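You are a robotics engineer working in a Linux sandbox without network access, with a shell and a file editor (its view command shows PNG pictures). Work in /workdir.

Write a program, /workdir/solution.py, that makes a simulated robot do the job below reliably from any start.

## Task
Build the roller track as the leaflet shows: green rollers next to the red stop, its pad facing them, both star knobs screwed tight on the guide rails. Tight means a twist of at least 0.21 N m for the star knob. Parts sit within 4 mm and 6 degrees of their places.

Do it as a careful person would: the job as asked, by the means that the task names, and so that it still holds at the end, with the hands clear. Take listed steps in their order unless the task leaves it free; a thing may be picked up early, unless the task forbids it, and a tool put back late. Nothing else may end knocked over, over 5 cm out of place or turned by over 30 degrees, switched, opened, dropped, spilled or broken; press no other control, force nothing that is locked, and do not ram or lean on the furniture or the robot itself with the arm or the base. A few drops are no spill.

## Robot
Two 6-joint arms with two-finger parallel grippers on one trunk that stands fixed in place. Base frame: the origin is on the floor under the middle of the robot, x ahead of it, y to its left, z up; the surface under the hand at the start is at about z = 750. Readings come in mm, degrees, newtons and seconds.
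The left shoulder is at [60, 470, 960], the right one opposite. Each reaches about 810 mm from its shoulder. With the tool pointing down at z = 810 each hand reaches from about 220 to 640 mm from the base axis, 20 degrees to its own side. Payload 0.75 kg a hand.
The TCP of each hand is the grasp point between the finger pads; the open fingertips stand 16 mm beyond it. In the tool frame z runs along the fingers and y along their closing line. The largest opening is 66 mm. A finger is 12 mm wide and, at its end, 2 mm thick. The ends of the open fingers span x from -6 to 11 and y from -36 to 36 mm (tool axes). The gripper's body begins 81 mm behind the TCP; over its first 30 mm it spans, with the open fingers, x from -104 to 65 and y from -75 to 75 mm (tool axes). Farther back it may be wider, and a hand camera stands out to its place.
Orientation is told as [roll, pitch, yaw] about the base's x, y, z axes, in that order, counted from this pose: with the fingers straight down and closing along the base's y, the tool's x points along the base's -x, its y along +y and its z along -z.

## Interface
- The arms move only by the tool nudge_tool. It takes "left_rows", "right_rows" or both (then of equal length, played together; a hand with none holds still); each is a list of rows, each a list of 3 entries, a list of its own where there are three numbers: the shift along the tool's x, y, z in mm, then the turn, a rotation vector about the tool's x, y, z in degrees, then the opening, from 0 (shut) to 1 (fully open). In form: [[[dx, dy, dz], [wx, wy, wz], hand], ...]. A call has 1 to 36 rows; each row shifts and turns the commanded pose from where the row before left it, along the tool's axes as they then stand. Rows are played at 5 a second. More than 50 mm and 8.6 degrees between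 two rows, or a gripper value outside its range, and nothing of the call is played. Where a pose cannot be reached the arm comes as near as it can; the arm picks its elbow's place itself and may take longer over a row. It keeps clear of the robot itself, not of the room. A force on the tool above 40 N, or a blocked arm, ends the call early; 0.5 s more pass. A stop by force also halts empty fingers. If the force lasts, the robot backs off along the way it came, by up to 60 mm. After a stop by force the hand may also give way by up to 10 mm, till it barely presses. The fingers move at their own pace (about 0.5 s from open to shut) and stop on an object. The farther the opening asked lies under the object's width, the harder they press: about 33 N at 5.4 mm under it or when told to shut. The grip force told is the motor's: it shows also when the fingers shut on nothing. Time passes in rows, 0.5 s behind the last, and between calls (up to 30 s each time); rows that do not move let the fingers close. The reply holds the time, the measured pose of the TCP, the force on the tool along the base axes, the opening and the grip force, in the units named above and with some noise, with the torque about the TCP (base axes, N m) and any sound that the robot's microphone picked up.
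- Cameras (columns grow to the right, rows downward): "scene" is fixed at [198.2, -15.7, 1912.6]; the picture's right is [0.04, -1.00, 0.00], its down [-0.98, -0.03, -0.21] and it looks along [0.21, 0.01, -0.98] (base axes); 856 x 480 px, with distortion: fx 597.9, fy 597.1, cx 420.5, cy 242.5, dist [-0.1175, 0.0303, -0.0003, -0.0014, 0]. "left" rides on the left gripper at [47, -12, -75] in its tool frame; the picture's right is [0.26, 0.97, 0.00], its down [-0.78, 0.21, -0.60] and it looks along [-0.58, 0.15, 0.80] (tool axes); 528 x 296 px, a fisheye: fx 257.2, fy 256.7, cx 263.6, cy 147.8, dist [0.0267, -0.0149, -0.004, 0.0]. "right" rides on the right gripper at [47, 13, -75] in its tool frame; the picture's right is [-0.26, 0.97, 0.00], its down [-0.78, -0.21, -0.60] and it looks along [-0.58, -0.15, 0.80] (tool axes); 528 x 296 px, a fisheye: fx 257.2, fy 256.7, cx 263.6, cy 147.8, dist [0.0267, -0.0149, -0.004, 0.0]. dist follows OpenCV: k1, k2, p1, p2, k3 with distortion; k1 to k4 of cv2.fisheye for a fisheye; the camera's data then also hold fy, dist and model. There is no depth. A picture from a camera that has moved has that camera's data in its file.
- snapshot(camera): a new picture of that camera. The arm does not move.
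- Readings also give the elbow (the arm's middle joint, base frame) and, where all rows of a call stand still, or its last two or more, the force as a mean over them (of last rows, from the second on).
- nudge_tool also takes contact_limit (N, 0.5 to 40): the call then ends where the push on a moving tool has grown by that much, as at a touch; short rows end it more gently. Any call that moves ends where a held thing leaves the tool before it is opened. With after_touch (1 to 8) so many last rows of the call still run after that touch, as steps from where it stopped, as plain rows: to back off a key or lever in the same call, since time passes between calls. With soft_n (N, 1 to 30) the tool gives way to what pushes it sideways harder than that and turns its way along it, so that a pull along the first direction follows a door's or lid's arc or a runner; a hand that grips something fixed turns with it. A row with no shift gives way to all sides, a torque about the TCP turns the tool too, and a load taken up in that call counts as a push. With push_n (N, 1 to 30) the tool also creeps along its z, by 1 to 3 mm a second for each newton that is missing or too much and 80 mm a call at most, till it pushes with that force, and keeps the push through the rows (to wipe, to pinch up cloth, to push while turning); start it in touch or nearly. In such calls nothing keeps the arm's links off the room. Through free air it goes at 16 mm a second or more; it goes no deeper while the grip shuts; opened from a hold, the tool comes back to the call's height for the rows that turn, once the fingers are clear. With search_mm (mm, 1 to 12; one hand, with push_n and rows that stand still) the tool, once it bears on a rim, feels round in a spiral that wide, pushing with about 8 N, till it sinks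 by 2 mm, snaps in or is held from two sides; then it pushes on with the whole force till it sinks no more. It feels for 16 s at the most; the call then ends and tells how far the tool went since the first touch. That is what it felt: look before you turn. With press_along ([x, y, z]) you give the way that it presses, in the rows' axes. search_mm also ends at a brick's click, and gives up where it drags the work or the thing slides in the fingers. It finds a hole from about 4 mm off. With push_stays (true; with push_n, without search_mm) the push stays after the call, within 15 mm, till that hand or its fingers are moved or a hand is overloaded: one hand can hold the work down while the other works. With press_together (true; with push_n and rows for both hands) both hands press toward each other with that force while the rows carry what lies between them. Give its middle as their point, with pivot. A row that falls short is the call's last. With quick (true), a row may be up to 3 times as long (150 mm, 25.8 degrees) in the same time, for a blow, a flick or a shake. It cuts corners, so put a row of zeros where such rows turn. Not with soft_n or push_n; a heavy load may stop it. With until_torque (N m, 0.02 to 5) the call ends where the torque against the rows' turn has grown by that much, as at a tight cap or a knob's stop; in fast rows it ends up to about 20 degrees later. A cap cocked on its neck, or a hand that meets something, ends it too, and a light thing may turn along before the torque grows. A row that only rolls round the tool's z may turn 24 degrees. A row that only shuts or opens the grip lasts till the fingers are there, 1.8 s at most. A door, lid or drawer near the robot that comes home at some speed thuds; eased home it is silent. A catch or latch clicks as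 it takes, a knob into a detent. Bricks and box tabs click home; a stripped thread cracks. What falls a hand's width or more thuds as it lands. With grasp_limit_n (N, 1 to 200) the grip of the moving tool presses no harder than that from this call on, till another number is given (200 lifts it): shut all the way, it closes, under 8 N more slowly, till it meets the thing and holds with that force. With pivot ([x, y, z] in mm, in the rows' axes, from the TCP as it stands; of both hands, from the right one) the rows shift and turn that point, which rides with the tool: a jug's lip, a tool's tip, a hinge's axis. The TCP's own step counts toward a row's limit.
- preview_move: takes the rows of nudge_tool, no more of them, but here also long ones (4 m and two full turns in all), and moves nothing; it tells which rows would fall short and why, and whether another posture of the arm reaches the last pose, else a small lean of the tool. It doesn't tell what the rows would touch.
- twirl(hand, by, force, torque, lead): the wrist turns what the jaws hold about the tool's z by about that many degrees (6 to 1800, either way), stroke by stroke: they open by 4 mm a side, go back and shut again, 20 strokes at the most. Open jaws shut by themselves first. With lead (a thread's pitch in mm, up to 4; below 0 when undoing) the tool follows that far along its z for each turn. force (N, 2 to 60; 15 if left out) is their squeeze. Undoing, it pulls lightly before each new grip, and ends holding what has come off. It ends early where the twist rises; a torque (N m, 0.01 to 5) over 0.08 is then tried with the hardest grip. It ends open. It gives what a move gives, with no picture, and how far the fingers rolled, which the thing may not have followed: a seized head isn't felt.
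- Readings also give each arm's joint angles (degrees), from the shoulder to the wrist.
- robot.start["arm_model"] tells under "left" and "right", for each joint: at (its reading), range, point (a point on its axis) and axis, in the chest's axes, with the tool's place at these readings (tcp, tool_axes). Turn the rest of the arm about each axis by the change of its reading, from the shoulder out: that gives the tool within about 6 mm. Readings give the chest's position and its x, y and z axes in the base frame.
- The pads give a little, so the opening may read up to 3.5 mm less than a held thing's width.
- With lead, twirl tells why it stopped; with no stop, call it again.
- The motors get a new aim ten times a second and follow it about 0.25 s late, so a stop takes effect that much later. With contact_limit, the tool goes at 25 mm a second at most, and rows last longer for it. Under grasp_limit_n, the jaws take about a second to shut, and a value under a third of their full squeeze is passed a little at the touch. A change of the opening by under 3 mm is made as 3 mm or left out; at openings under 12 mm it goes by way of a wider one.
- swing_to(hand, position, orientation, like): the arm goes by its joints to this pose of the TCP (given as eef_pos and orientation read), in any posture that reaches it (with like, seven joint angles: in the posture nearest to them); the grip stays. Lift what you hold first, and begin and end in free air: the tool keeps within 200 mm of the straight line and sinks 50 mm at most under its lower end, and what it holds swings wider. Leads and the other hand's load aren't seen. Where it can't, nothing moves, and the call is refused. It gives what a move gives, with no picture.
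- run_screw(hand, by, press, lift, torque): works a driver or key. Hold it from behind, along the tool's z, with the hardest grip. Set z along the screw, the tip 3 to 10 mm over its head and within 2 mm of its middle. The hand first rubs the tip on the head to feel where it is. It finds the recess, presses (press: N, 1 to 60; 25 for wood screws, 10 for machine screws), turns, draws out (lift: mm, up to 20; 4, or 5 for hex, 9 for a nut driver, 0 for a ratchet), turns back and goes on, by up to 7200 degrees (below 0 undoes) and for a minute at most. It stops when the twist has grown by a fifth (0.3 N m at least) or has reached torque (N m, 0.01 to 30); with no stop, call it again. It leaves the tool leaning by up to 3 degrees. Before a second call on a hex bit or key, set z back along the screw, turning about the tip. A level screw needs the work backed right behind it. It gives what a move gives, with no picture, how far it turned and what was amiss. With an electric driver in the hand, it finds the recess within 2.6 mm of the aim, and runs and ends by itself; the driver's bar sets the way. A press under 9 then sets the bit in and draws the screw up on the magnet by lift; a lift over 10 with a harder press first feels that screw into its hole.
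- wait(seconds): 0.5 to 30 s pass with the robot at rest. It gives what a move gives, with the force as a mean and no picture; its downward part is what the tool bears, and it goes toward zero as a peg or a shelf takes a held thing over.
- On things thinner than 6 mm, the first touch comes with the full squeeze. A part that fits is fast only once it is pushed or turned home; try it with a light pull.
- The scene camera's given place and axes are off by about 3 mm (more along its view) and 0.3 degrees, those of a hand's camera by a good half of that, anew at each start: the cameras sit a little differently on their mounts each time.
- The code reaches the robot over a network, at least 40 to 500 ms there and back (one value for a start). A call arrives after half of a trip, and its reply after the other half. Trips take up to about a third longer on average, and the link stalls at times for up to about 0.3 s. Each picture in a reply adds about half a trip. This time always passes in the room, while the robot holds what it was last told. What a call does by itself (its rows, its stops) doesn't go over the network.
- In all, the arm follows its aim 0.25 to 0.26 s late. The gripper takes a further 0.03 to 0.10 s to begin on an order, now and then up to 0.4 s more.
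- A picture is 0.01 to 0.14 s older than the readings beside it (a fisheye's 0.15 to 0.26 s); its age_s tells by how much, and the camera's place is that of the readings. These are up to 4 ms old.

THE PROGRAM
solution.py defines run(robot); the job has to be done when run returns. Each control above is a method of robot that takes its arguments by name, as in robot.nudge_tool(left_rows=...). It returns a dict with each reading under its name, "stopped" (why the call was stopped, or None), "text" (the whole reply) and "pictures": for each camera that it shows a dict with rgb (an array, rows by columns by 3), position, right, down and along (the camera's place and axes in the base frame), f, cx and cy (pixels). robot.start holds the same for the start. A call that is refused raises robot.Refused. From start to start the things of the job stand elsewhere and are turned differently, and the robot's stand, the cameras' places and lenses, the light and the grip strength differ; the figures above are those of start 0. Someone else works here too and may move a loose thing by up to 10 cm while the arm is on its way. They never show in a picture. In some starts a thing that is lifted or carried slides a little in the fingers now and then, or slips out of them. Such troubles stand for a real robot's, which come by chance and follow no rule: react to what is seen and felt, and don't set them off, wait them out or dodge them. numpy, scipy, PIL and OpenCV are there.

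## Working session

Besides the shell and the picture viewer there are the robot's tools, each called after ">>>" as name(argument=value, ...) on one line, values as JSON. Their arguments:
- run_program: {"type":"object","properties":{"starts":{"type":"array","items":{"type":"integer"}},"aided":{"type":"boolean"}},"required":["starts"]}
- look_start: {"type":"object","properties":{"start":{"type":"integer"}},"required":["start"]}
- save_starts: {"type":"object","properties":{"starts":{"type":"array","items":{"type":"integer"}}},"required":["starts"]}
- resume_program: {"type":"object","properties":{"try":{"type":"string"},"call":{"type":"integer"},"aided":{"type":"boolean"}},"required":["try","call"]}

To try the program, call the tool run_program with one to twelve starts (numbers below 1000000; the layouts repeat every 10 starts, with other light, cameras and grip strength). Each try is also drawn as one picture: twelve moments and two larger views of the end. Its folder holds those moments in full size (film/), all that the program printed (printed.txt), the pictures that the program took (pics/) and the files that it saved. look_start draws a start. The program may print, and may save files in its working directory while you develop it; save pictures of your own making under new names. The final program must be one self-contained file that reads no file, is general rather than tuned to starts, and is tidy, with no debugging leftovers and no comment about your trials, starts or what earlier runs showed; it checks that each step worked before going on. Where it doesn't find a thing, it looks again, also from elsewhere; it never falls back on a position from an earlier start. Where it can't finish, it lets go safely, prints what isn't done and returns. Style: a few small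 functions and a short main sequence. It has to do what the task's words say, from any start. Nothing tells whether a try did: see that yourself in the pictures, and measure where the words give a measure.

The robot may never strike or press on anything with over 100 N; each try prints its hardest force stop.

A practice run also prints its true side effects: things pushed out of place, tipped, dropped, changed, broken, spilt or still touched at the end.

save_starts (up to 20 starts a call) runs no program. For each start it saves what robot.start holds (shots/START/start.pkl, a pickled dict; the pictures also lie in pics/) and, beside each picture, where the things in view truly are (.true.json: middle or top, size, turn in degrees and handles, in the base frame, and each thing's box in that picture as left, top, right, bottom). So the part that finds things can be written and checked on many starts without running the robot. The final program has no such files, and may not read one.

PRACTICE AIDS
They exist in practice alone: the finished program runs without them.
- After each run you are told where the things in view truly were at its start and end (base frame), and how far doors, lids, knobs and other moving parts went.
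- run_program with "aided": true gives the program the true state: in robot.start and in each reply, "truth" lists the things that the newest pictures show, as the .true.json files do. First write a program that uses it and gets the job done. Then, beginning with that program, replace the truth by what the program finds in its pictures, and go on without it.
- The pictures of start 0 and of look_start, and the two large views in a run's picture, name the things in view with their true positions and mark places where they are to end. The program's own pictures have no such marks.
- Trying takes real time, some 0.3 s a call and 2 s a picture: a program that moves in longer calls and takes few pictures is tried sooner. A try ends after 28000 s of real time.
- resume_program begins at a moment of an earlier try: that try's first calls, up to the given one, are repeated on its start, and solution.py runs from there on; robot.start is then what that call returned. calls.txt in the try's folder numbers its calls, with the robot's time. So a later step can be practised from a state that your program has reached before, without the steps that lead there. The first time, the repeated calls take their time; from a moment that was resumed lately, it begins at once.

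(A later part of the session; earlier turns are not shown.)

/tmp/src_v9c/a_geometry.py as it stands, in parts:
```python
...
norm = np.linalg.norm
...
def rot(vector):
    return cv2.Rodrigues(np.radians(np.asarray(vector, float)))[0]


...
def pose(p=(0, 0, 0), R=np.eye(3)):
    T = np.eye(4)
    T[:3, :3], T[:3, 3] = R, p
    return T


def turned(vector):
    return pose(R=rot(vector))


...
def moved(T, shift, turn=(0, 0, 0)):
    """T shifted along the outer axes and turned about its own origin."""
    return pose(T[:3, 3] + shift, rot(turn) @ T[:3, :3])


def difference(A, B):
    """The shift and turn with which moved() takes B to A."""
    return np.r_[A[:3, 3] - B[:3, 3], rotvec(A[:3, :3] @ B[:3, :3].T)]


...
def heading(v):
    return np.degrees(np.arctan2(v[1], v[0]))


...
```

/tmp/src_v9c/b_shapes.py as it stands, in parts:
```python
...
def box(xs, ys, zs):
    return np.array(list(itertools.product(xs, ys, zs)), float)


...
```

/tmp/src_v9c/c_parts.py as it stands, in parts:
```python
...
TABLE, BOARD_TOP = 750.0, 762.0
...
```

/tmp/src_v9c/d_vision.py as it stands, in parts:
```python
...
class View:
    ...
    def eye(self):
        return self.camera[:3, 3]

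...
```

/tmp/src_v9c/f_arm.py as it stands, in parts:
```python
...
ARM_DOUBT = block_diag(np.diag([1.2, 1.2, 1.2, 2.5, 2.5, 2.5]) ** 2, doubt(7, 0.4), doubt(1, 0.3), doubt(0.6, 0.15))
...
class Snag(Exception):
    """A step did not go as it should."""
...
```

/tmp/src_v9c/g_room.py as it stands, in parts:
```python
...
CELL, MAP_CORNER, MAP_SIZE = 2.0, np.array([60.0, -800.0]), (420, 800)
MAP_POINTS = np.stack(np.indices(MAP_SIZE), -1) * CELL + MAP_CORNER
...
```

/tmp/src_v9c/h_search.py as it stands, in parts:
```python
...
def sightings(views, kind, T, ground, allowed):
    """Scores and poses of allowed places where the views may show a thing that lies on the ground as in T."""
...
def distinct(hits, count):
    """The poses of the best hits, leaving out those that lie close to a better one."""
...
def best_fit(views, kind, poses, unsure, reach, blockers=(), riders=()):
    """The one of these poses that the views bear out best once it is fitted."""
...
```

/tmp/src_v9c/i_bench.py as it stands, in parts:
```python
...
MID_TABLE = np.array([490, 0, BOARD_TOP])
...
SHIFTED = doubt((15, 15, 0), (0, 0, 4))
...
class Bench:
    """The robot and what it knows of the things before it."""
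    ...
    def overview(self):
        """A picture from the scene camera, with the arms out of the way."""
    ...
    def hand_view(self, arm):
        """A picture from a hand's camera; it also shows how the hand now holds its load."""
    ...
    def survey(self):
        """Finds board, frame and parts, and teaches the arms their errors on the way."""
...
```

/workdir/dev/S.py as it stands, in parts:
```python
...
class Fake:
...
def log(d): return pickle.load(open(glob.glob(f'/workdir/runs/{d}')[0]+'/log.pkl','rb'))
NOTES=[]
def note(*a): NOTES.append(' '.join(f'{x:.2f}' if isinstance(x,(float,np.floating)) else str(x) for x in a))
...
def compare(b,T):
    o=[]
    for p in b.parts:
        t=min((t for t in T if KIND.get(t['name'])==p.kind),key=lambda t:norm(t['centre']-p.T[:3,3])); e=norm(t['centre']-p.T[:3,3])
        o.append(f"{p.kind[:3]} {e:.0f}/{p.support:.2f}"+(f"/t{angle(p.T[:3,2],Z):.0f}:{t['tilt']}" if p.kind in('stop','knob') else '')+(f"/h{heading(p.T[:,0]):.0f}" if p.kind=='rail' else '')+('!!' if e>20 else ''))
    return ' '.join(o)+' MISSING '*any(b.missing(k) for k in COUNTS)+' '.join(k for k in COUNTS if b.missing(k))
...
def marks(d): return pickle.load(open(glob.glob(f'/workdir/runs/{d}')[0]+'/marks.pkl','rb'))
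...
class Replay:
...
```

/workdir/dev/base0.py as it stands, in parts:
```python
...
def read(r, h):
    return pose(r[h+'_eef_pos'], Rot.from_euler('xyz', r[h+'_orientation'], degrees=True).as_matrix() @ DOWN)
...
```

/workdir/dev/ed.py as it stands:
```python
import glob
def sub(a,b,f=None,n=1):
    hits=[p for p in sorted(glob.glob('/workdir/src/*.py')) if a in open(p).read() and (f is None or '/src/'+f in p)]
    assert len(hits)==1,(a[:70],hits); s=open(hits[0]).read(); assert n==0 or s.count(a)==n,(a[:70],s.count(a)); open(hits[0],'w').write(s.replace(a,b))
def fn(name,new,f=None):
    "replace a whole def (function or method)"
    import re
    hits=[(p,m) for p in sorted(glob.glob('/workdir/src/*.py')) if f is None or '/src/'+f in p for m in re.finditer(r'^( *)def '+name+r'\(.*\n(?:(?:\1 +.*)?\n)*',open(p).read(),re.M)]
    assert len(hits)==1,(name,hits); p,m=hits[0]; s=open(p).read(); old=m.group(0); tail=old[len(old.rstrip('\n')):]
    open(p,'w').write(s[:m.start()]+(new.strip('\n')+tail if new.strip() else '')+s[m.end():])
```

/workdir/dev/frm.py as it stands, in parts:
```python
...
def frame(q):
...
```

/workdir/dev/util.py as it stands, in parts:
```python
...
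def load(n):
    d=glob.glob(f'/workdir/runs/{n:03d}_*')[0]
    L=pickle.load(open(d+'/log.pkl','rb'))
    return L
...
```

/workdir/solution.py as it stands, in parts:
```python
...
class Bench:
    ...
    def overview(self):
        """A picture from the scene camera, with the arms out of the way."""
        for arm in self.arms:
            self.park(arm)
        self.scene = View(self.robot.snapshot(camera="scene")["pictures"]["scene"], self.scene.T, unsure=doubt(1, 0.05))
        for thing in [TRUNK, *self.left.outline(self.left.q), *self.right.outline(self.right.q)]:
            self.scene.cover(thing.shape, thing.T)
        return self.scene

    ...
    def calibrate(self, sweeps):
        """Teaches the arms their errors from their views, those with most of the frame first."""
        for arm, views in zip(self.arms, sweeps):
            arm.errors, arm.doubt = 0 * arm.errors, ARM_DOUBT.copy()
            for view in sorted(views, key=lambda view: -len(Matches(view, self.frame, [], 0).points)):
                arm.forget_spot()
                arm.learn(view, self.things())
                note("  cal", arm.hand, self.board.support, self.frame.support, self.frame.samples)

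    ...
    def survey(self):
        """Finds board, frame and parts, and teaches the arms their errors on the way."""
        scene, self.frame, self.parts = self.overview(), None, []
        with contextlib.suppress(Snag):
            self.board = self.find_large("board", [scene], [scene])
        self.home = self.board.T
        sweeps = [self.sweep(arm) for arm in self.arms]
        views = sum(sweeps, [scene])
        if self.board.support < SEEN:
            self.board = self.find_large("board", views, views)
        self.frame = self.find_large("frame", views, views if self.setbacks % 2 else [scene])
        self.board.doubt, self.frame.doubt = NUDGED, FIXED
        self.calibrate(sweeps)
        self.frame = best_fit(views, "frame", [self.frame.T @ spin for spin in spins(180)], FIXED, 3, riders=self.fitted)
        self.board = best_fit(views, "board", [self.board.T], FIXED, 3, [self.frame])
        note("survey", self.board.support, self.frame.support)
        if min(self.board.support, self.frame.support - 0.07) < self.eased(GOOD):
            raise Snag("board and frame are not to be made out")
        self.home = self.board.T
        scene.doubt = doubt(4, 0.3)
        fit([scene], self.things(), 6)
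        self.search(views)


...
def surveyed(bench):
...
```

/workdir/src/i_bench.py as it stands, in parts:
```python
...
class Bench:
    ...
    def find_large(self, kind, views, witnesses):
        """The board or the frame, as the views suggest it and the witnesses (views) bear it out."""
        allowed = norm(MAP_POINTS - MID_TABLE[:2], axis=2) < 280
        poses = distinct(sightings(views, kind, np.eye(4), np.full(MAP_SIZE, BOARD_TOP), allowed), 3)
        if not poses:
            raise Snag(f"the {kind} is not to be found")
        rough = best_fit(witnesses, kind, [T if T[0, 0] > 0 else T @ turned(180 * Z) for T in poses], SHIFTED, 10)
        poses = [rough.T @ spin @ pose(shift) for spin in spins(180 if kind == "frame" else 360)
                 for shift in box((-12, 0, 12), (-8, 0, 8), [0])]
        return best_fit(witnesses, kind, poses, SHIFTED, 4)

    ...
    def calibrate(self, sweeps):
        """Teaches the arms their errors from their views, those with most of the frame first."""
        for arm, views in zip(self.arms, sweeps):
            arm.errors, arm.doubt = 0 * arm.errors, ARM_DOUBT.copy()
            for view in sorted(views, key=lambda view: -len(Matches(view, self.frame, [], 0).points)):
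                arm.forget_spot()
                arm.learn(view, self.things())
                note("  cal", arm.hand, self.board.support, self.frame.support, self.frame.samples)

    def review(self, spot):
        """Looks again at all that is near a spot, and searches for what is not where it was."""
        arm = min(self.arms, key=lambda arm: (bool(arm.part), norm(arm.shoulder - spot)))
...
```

View /workdir/v/sv172.png

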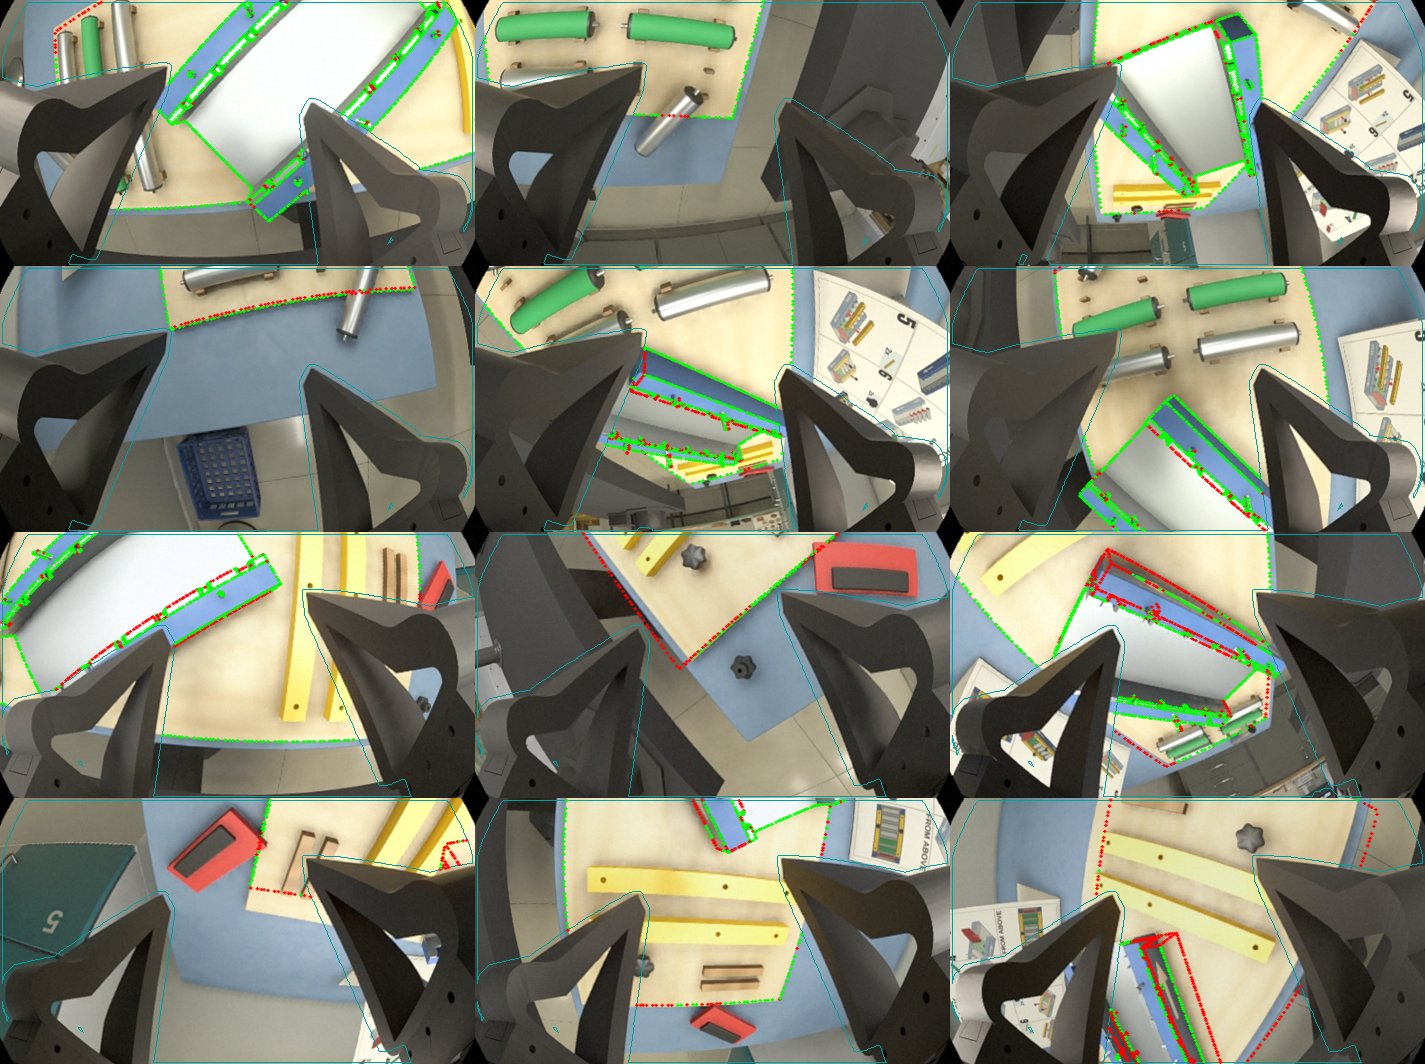

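```bash
cd /workdir/dev; sed -n 30,64p ../src/h_search.py; cat > /tmp/mkscenes.py <<'E'
from S import *
import os
K=int(os.environ['K']); out={}
fs=[f for f in sorted(glob.glob('/workdir/runs/0[12]*/log.pkl')) if f.split('/')[3][:3] in('019','020','021','024','026','027','028','029')]
for f in fs[K::2]:
    d=f.split('/')[-2]; L=pickle.load(open(f,'rb')); M=marks(d)
    if not M: continue
    out[d]=(L[:min(M)+1],M[min(M)]['frame'],M[min(M)]['board'])
pickle.dump(out,open(f'/tmp/surveys{K}.pkl','wb')); print(len(out))
E
./two /tmp/mkscenes.py; cat >> S.py <<'E'
def survey_views(L):
    "bench, scene view and hand sweeps of the first survey in a log"
    b=Bench(Fake(L[0][2])); b.park=lambda a:None; scene=None; sweeps=[[],[]]
    for n,k,r in L[1:]:
        if 'left_eef_pos' in r:
            for a in b.arms: a.note(r)
        if n=='snapshot':
            b.robot.snapshot=lambda camera:r
            if k['camera']=='scene':
                if scene: break
                scene=b.overview()
            else: j=int(k['camera']=='right'); sweeps[j].append(b.hand_view(b.arms[j]))
    return b,scene,sweeps
E
cat > /tmp/conv.py <<'E'
from S import *
import os
K=int(os.environ['K']); D=pickle.load(open(f'/tmp/surveys{K}.pkl','rb')); rng=np.random.default_rng(K)
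def fine(w,T): return best_fit(w,'frame',[T@pose(s) for s in box((-12,0,12),(-8,0,8),[0])],SHIFTED,4)
def old(w,T): return fine(w,best_fit(w,'frame',[T],SHIFTED,10).T)
def wide(w,T): return fine(w,best_fit(w,'frame',[T],SHIFTED,22).T)
def yaws(w,T): return fine(w,best_fit(w,'frame',[T@turned(a*Z) for a in(-12,0,12)],SHIFTED,10).T)
def grid(w,T): return fine(w,best_fit(w,'frame',[T@pose(y*Y,rot(a*Z)) for a in(-12,0,12) for y in(-25,0,25)],SHIFTED,10).T)
res={f:[] for f in(old,wide,yaws,grid)}; good=[]; bad=[]; t0=time.time()
for d,(L,F,B) in sorted(D.items(),key=lambda x:x[0][-1]!='2'):
    if time.time()-t0>420: break
    b,scene,_=survey_views(L[:6])
    for _ in range(3):
        T=moved(F,(*rng.uniform(-28,28,2),0),rng.uniform(-14,14)*Z)
        for f in res:
            t=f([scene],T); e=difference(t.T,F); ok=norm(e[:2])<5 and abs(e[5])<1.5; res[f].append(ok); (good if ok else bad).append(t.support)
print({f.__name__:f'{sum(v)}/{len(v)}' for f,v in res.items()},'good',np.percentile(good,[0,5,50]),'bad',np.percentile(bad,[50,95,100]))
E
./two /tmp/conv.py
```

```text
    """How much a rectangle with these half sides stands out on all sides, at each place of a plan."""
    scores = 0
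    for axis, side in itertools.product((0, 1), (1, -1)):
        strips = cv2.blur(plan, (3, 2 * half[0] + 1) if axis else (2 * half[1] + 1, 3))
        inside = np.minimum(np.roll(strips, side * (half[axis] - 2), axis), strips + 0.1)
        contrast = np.atleast_3d(inside - np.roll(strips, side * (half[axis] + 3), axis)).max(2, initial=0)
        scores += np.log(0.1 + contrast / (contrast + 0.3))
    return scores


def sightings(views, kind, T, ground, allowed):
    """Scores and poses of allowed places where the views may show a thing that lies on the ground as in T."""
    colour, corners = SHAPES[kind].solids[0]
    *footprint, top = abs(apply(T, SHAPES[kind].corners if kind in ("frame", "knob") else corners)).max(0)
    image = shade(top_view(views, [ground + min(height, top) for height in np.arange(12, max(top, 13), 18)]), colour)
    grid = np.dstack([*np.mgrid[-720:720:3, -720:720:3], np.zeros((480, 480))])
    hits = []
    for spin in spins(int(np.clip(500 / footprint[0], 3, 30)), 180):
        points = apply(spin, grid) + 480 * X
        plan = sample(image, np.clip((points[..., :2] - MAP_CORNER) / CELL / 2, 0, np.subtract(image.shape[:2], 1))[..., ::-1])
        scores = standing_out(plan, np.round(np.divide(footprint, 3)).astype(int))
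        peaks = (scores == cv2.dilate(scores, np.ones((15, 15)))) & (scores > -6.5) & allowed[cells(points)]
        hits += [(score, pose(spot + ground[cells(spot)] * Z) @ spin @ T) for score, spot in zip(scores[peaks], points[peaks])]
    return hits


def distinct(hits, count):
    """The poses of the best hits, leaving out those that lie close to a better one."""
    kept = []
    for _, T in sorted(hits, key=lambda hit: -hit[0]):
        if len(kept) < count and all(norm((T - other)[:2, 3]) > 25 for other in kept):
            kept.append(T)
    return kept


33
33
{'old': '87/99', 'wide': '99/99', 'yaws': '92/99', 'grid': '96/99'} good [0.57 0.73 0.81] bad [0.43 0.53 0.54]
{'old': '92/99', 'wide': '98/99', 'yaws': '95/99', 'grid': '97/99'} good [0.48 0.72 0.82] bad [0.46 0.6  0.62]
```

```bash
cd /workdir/dev; python3 - <<'E'
from ed import *
sub('''for T in poses], SHIFTED, 10)''','''for T in poses], SHIFTED, 22)''')
E
cat > /tmp/sv2.py <<'E'
from S import *
import os
K=int(os.environ['K']); D=pickle.load(open(f'/tmp/surveys{K}.pkl','rb'))
Bench.search=lambda s,v:None
for d,(L,F,B) in sorted(D.items(),reverse=True):
    b,scene,sweeps=survey_views(L); b.overview=lambda:scene; b.sweep=lambda arm:sweeps[b.arms.index(arm)]; NOTES.clear()
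    P=distinct(sightings(sum(sweeps,[scene]),'frame',np.eye(4),np.full(MAP_SIZE,BOARD_TOP),norm(MAP_POINTS-MID_TABLE[:2],axis=2)<280),3)
    sg=' '.join('%.0f/%.0f'%(norm((T-F)[:2,3]),(heading(T[:,0])-heading(F[:,0])+90)%180-90) for T in P)
    try: b.survey(); x=''
    except Snag: x='SNAG'
    print(d[:3],d[9:],NOTES[-1],'scene %.2f %.2f/%d'%(b.board.support,b.frame.support,b.frame.samples),'err %.1f %.1f'%(norm(difference(b.frame.T,F)),norm(difference(b.board.T,B))),'sig %.1f %.1f'%tuple(abs(a.errors/np.sqrt(np.diag(ARM_DOUBT))).max() for a in b.arms),sg,x,flush=True)
E
./two /tmp/sv2.py | sort
```

```text
019 70 survey 0.90 0.79 scene 0.89 0.81/474 err 0.0 0.0 sig 1.8 1.1 3/-3 30/-15 127/15 
019 71 survey 0.86 0.84 scene 0.82 0.85/591 err 0.0 0.0 sig 2.0 0.9 3/3 27/15 85/9 
019 73 survey 0.81 0.78 scene 0.93 0.85/641 err 0.6 0.9 sig 1.4 1.0 4/-1 128/80 42/-19 
019 74 survey 0.92 0.76 scene 0.96 0.81/576 err 0.1 0.6 sig 0.9 1.2 9/-1 42/17 80/68 
019 75 survey 0.95 0.81 scene 0.95 0.75/491 err 0.0 0.0 sig 1.5 1.2 22/-15 16/-0 59/-30 
019 76 survey 0.87 0.77 scene 0.94 0.71/572 err 0.0 0.1 sig 0.8 1.1 1/0 30/-15 172/3 
019 77 survey 0.93 0.81 scene 0.94 0.79/488 err 0.0 0.0 sig 1.1 1.4 5/-3 158/6 91/0 
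019 78 survey 0.86 0.81 scene 0.80 0.74/247 err 0.0 0.0 sig 1.4 1.5 10/0 36/18 87/-39 
019 79 survey 0.77 0.81 scene 0.83 0.81/472 err 0.0 0.0 sig 1.8 0.5 11/1 126/13 118/-89 
019 84 survey 0.96 0.82 scene 0.96 0.81/566 err 0.1 0.1 sig 0.9 1.5 16/-1 70/2 28/-16 
019 87 survey 0.88 0.79 scene 0.95 0.79/513 err 0.3 0.3 sig 1.1 1.4 13/-0 38/-6 44/15 
020 104 survey 0.96 0.81 scene 0.96 0.81/572 err 0.2 0.2 sig 1.3 1.2 18/-1 68/2 26/-16 
020 80 survey 0.86 0.80 scene 0.87 0.79/477 err 0.3 0.3 sig 1.8 0.9 4/0 30/-15 150/9 
020 81 survey 0.83 0.79 scene 0.92 0.83/550 err 0.2 1.0 sig 2.0 0.9 5/0 151/-87 113/84 
020 82 survey 0.93 0.80 scene 0.94 0.69/589 err 0.0 0.0 sig 1.2 1.8 5/-2 42/-14 116/-23 
020 83 survey 0.82 0.79 scene 0.77 0.81/439 err 0.0 0.0 sig 1.2 0.9 5/2 124/80 53/2 
020 85 survey 0.94 0.79 scene 0.95 0.74/494 err 0.0 0.0 sig 1.5 1.2 6/0 31/18 120/87 
020 86 survey 0.93 0.79 scene 0.93 0.77/451 err 0.5 0.5 sig 0.8 1.1 8/-0 55/-6 115/-0 
020 88 survey 0.88 0.81 scene 0.90 0.80/477 err 0.0 0.0 sig 1.6 1.5 8/3 111/-90 111/0 
020 89 survey 0.81 0.80 scene 0.88 0.82/518 err 0.3 0.3 sig 2.0 0.6 5/1 31/-14 122/88 
020 92 survey 0.86 0.78 scene 0.93 0.72/589 err 0.0 0.0 sig 1.1 1.7 4/-2 26/-14 110/-86 
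020 94 survey 0.92 0.80 scene 0.95 0.81/442 err 0.0 0.0 sig 0.5 1.2 10/-1 41/17 70/2 
020 97 survey 0.84 0.80 scene 0.82 0.76/148 err 0.0 0.0 sig 1.1 1.0 17/-0 41/-15 38/15 
021 110 survey 0.90 0.79 scene 0.88 0.81/473 err 0.4 0.3 sig 1.8 1.2 6/-0 35/-15 153/6 
021 111 survey 0.84 0.81 scene 0.80 0.84/599 err 0.0 0.0 sig 2.0 0.7 2/3 28/15 122/87 
021 112 survey 0.91 0.75 scene 0.94 0.76/594 err 0.9 1.0 sig 1.0 1.8 11/1 19/4 109/-86 
021 113 survey 0.82 0.81 scene 0.92 0.84/636 err 0.0 0.0 sig 1.0 0.9 9/-1 121/83 21/-4 
021 114 survey 0.94 0.81 scene 0.94 0.80/475 err 0.6 2.1 sig 0.7 1.2 4/-1 35/-16 67/-34 
021 115 survey 0.93 0.82 scene 0.93 0.74/488 err 0.0 0.0 sig 1.5 1.1 9/-0 114/90 47/-18 
021 116 survey 0.93 0.80 scene 0.94 0.79/497 err 0.0 0.0 sig 1.1 1.1 8/-0 162/3 115/-0 
021 117 survey 0.94 0.81 scene 0.95 0.83/495 err 0.0 0.0 sig 1.1 0.8 9/-0 157/6 72/-3 
021 118 survey 0.91 0.77 scene 0.95 0.81/548 err 0.7 0.2 sig 1.4 1.5 15/0 35/18 122/-84 
021 119 survey 0.81 0.83 scene 0.84 0.84/608 err 0.0 0.0 sig 1.8 0.5 5/1 114/-89 32/16 
021 121 survey 0.83 0.82 scene 0.82 0.84/593 err 0.0 0.0 sig 2.0 0.8 3/3 73/36 32/18 
021 123 survey 0.84 0.80 scene 0.82 0.83/546 err 0.0 0.2 sig 1.1 0.9 6/-1 115/89 121/14 
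024 120 survey 0.88 0.78 scene 0.86 0.83/665 err 0.0 0.0 sig 1.8 0.9 5/0 26/-15 95/-3 
024 122 survey 0.90 0.80 scene 0.94 0.75/467 err 0.0 0.0 sig 0.6 1.7 5/-2 130/-38 103/-89 
024 124 survey 0.92 0.78 scene 0.95 0.72/484 err 0.0 0.0 sig 0.8 1.2 11/-1 38/17 71/-31 
024 125 survey 0.93 0.79 scene 0.83 0.79/585 err 0.0 0.0 sig 1.4 1.2 6/-0 31/-15 21/-6 
024 126 survey 0.89 0.81 scene 0.93 0.77/598 err 0.0 0.0 sig 0.8 1.3 3/0 169/0 77/0 
024 127 survey 0.87 0.78 scene 0.96 0.72/650 err 0.0 0.0 sig 1.1 0.7 2/0 152/6 31/15 
024 128 survey 0.84 0.81 scene 0.78 0.76/406 err 0.0 0.0 sig 0.7 1.4 13/-0 79/-39 75/42 
024 129 survey 0.82 0.81 scene 0.79 0.80/471 err 0.1 0.4 sig 1.4 0.8 2/1 113/-89 159/-83 
024 130 survey 0.89 0.79 scene 0.90 0.81/475 err 0.3 0.3 sig 1.8 0.9 14/-0 24/15 112/90 
024 131 survey 0.85 0.83 scene 0.89 0.83/588 err 0.1 0.1 sig 2.0 0.9 7/-0 120/87 22/-15 
024 133 survey 0.83 0.79 scene 0.94 0.84/542 err 0.0 0.0 sig 1.6 0.8 5/2 121/80 105/5 
024 138 survey 0.90 0.79 scene 0.93 0.85/585 err 0.0 0.0 sig 1.0 1.5 7/0 106/-87 125/63 
026 141 survey 0.83 0.83 scene 0.83 0.84/593 err 0.0 0.0 sig 2.0 1.0 6/0 115/84 35/15 
026 143 survey 0.82 0.81 scene 0.89 0.78/399 err 0.0 0.0 sig 1.6 1.3 23/-1 31/-16 129/83 
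026 145 survey 0.93 0.80 scene 0.96 0.70/658 err 0.0 0.0 sig 1.5 1.2 2/-0 31/-15 87/-0 
026 148 survey 0.87 0.80 scene 0.92 0.84/579 err 0.0 0.0 sig 1.7 1.5 5/-0 126/63 73/-0 
026 149 survey 0.82 0.77 scene 0.87 0.84/499 err 0.0 0.0 sig 1.2 0.8 4/1 46/16 123/88 
026 209 survey 0.79 0.79 scene 0.84 0.83/502 err 0.2 0.2 sig 0.9 0.5 5/1 122/-80 66/34 
027 151 survey 0.86 0.82 scene 0.92 0.82/518 err 0.0 0.0 sig 2.0 0.7 11/0 27/15 122/87 
027 153 survey 0.87 0.80 scene 0.93 0.84/635 err 0.0 0.0 sig 1.0 0.8 16/-1 120/80 124/14 
028 141 survey 0.84 0.83 scene 0.83 0.84/593 err 0.0 0.0 sig 2.0 1.1 6/0 115/84 29/15 
028 152 survey 0.90 0.79 scene 0.94 0.85/556 err 0.0 0.0 sig 0.8 1.7 3/1 33/-14 133/-38 
028 154 survey 0.90 0.81 scene 0.95 0.81/576 err 0.0 0.0 sig 0.7 1.2 9/-1 72/2 103/-88 
028 158 survey 0.87 0.79 scene 0.95 0.84/589 err 0.0 0.0 sig 1.7 1.4 9/-0 114/-84 106/-84 
028 161 survey 0.81 0.82 scene 0.80 0.84/483 err 0.1 0.1 sig 2.0 0.6 2/1 172/-89 118/88 
028 162 survey 0.89 0.76 scene 0.87 0.75/476 err 0.1 0.1 sig 0.7 1.8 15/-2 15/-2 98/28 
028 163 survey 0.85 0.81 scene 0.86 0.85/434 err 0.0 0.0 sig 1.0 0.8 8/-1 125/86 42/-19 
028 164 survey 0.96 0.82 scene 0.96 0.82/572 err 0.0 0.0 sig 1.3 1.3 15/2 71/2 109/-85 
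029 152 survey 0.90 0.79 scene 0.94 0.85/556 err 0.0 0.0 sig 0.8 1.7 2/-2 133/-38 112/-26 
029 162 survey 0.89 0.76 scene 0.87 0.75/476 err 0.1 0.1 sig 0.9 1.8 12/1 110/-86 21/1 
029 172 survey 0.85 0.78 scene 0.84 0.75/455 err 1.4 1.5 sig 1.0 1.8 2/-53 110/-86 43/-20 
```

```bash
cd /workdir/dev; python3 - <<'E'
from ed import *
fn('distinct','''
def distinct(hits, count, lever=0):
    """The poses of the best hits, leaving out those that lie close to a better one; with a lever, turns count too."""
    kept = []
    for _, T in sorted(hits, key=lambda hit: -hit[0]):
        if len(kept) < count and all(norm((T - other)[:2] * (lever, 0, 0, 1)) > 25 for other in kept):
            kept.append(T)
    return kept
''')
sub('np.full(MAP_SIZE, BOARD_TOP), allowed), 3)','np.full(MAP_SIZE, BOARD_TOP), allowed), 6, lever=50)')
sub('''                note("  cal", arm.hand, self.board.support, self.frame.support, self.frame.samples)
''','''                note("  cal", arm.hand, self.board.support, self.frame.support, self.frame.samples)
            if (abs(arm.errors) > (4 + self.setbacks) * np.sqrt(np.diag(ARM_DOUBT))).any():
                raise Snag("a hand's views do not agree with the place of the frame")
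''')
E
./two /tmp/sv2.py | sort > /tmp/sv2.out; wc -l /tmp/sv2.out; grep -c SNAG /tmp/sv2.out; awk '$10>0.8 || $11>1.5 || $5<0.77 || $2==172' /tmp/sv2.out
```

```text
66 /tmp/sv2.out
0
019 74 survey 0.92 0.76 scene 0.96 0.81/576 err 0.1 0.5 sig 0.9 1.2 9/-1 42/17 80/68 
021 112 survey 0.91 0.75 scene 0.94 0.76/594 err 0.9 1.0 sig 1.0 1.8 11/1 19/4 109/-86 
021 114 survey 0.94 0.81 scene 0.93 0.80/475 err 0.6 2.1 sig 0.7 1.2 4/-1 35/-16 67/-34 
028 162 survey 0.89 0.76 scene 0.87 0.75/476 err 0.1 0.1 sig 0.7 1.8 15/-2 15/-2 98/28 
029 162 survey 0.89 0.76 scene 0.87 0.75/476 err 0.1 0.1 sig 0.9 1.8 12/1 110/-86 21/1 
029 172 survey 0.85 0.78 scene 0.84 0.75/455 err 1.4 1.5 sig 1.0 1.8 2/-53 110/-86 43/-20 
```

```bash
cd /workdir/dev; python3 - <<'E'
from ed import *
sub('''            arm.errors, arm.doubt = 0 * arm.errors, ARM_DOUBT.copy()
            for view in sorted''','''            for view in sorted''')
sub('''        scene, self.frame, self.parts = self.overview(), None, []
''','''        for arm in self.arms:
            arm.errors, arm.doubt = 0 * arm.errors, ARM_DOUBT.copy()
        scene, self.frame, self.parts = self.overview(), None, []
''')
E
./py <<'E'
for d in ('028_start158','029_start152'):
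    L=log(d); b=Bench(Replay(L)); t=time.time()
    try: print(surveyed(b),compare(b,L[0][2]['truth']),'%.0fs'%(time.time()-t))
    except AssertionError as x: print('replay diverged',x)
E
./final; cp ../solution.py /tmp/final_v9.py; rm -rf /tmp/src_v9; cp -r ../src /tmp/src_v9; cd ..; grep -nE "note\(|shot\(|mark\(|truth|pickle|open\(|print\(" solution.py; awk 'length>135' solution.py | wc -l; python3 - <<'E'
import ast,re
s=open('/workdir/solution.py').read(); t=ast.parse(s)
names=[n.name for n in ast.walk(t) if isinstance(n,(ast.FunctionDef,ast.ClassDef))]+[n.id for st in t.body if isinstance(st,ast.Assign) for tg in st.targets for n in ast.walk(tg) if isinstance(n,ast.Name)]+[a.asname or a.name for st in t.body if isinstance(st,(ast.Import,ast.ImportFrom)) for a in st.names]
print('unused:',[n for n in set(names) if len(re.findall(r'\b'+n+r'\b',s))<2])
E
python3 -c "import solution"
```

```text
True rai 8/0.87/h-180 rai 8/0.80/h-180 sto 12/0.81/t3:0 gre 8/0.88 gre 8/0.85 kno 9/0.98/t0:0 kno 10/0.96/t180:180 ste 8/0.84 ste 6/0.83 ste 8/0.81 ste 7/0.76 28s
True rai 2/0.95/h-180 rai 2/0.93/h-180 sto 5/0.97/t93:94 gre 2/0.91 gre 3/0.91 kno 2/0.98/t0:0 kno 2/0.95/t180:180 ste 2/0.86 ste 3/0.81 ste 3/0.75 ste 3/0.85 35s
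 1721 10862 84197 solution.py
512:        self.note(robot.start)
516:    def note(self, reply):
597:        self.note(reply)
598:        self.other.note(reply)
915:        self.scene = View(self.robot.snapshot(camera="scene")["pictures"]["scene"], self.scene.T, unsure=doubt(1, 0.05))
922:        view = View(self.robot.snapshot(camera=arm.hand)["pictures"][arm.hand], arm.T, arm.mount, q=arm.q)
1694:            print("Looking again after a snag:", new)
1711:        print("Not done: the whole job, since the board or the frame was not found")
1719:        print("Not done:", NAMES[kind])
1721:        print("Not put back:", NAMES[thing.kind])
0
unused: ['__str__']
```

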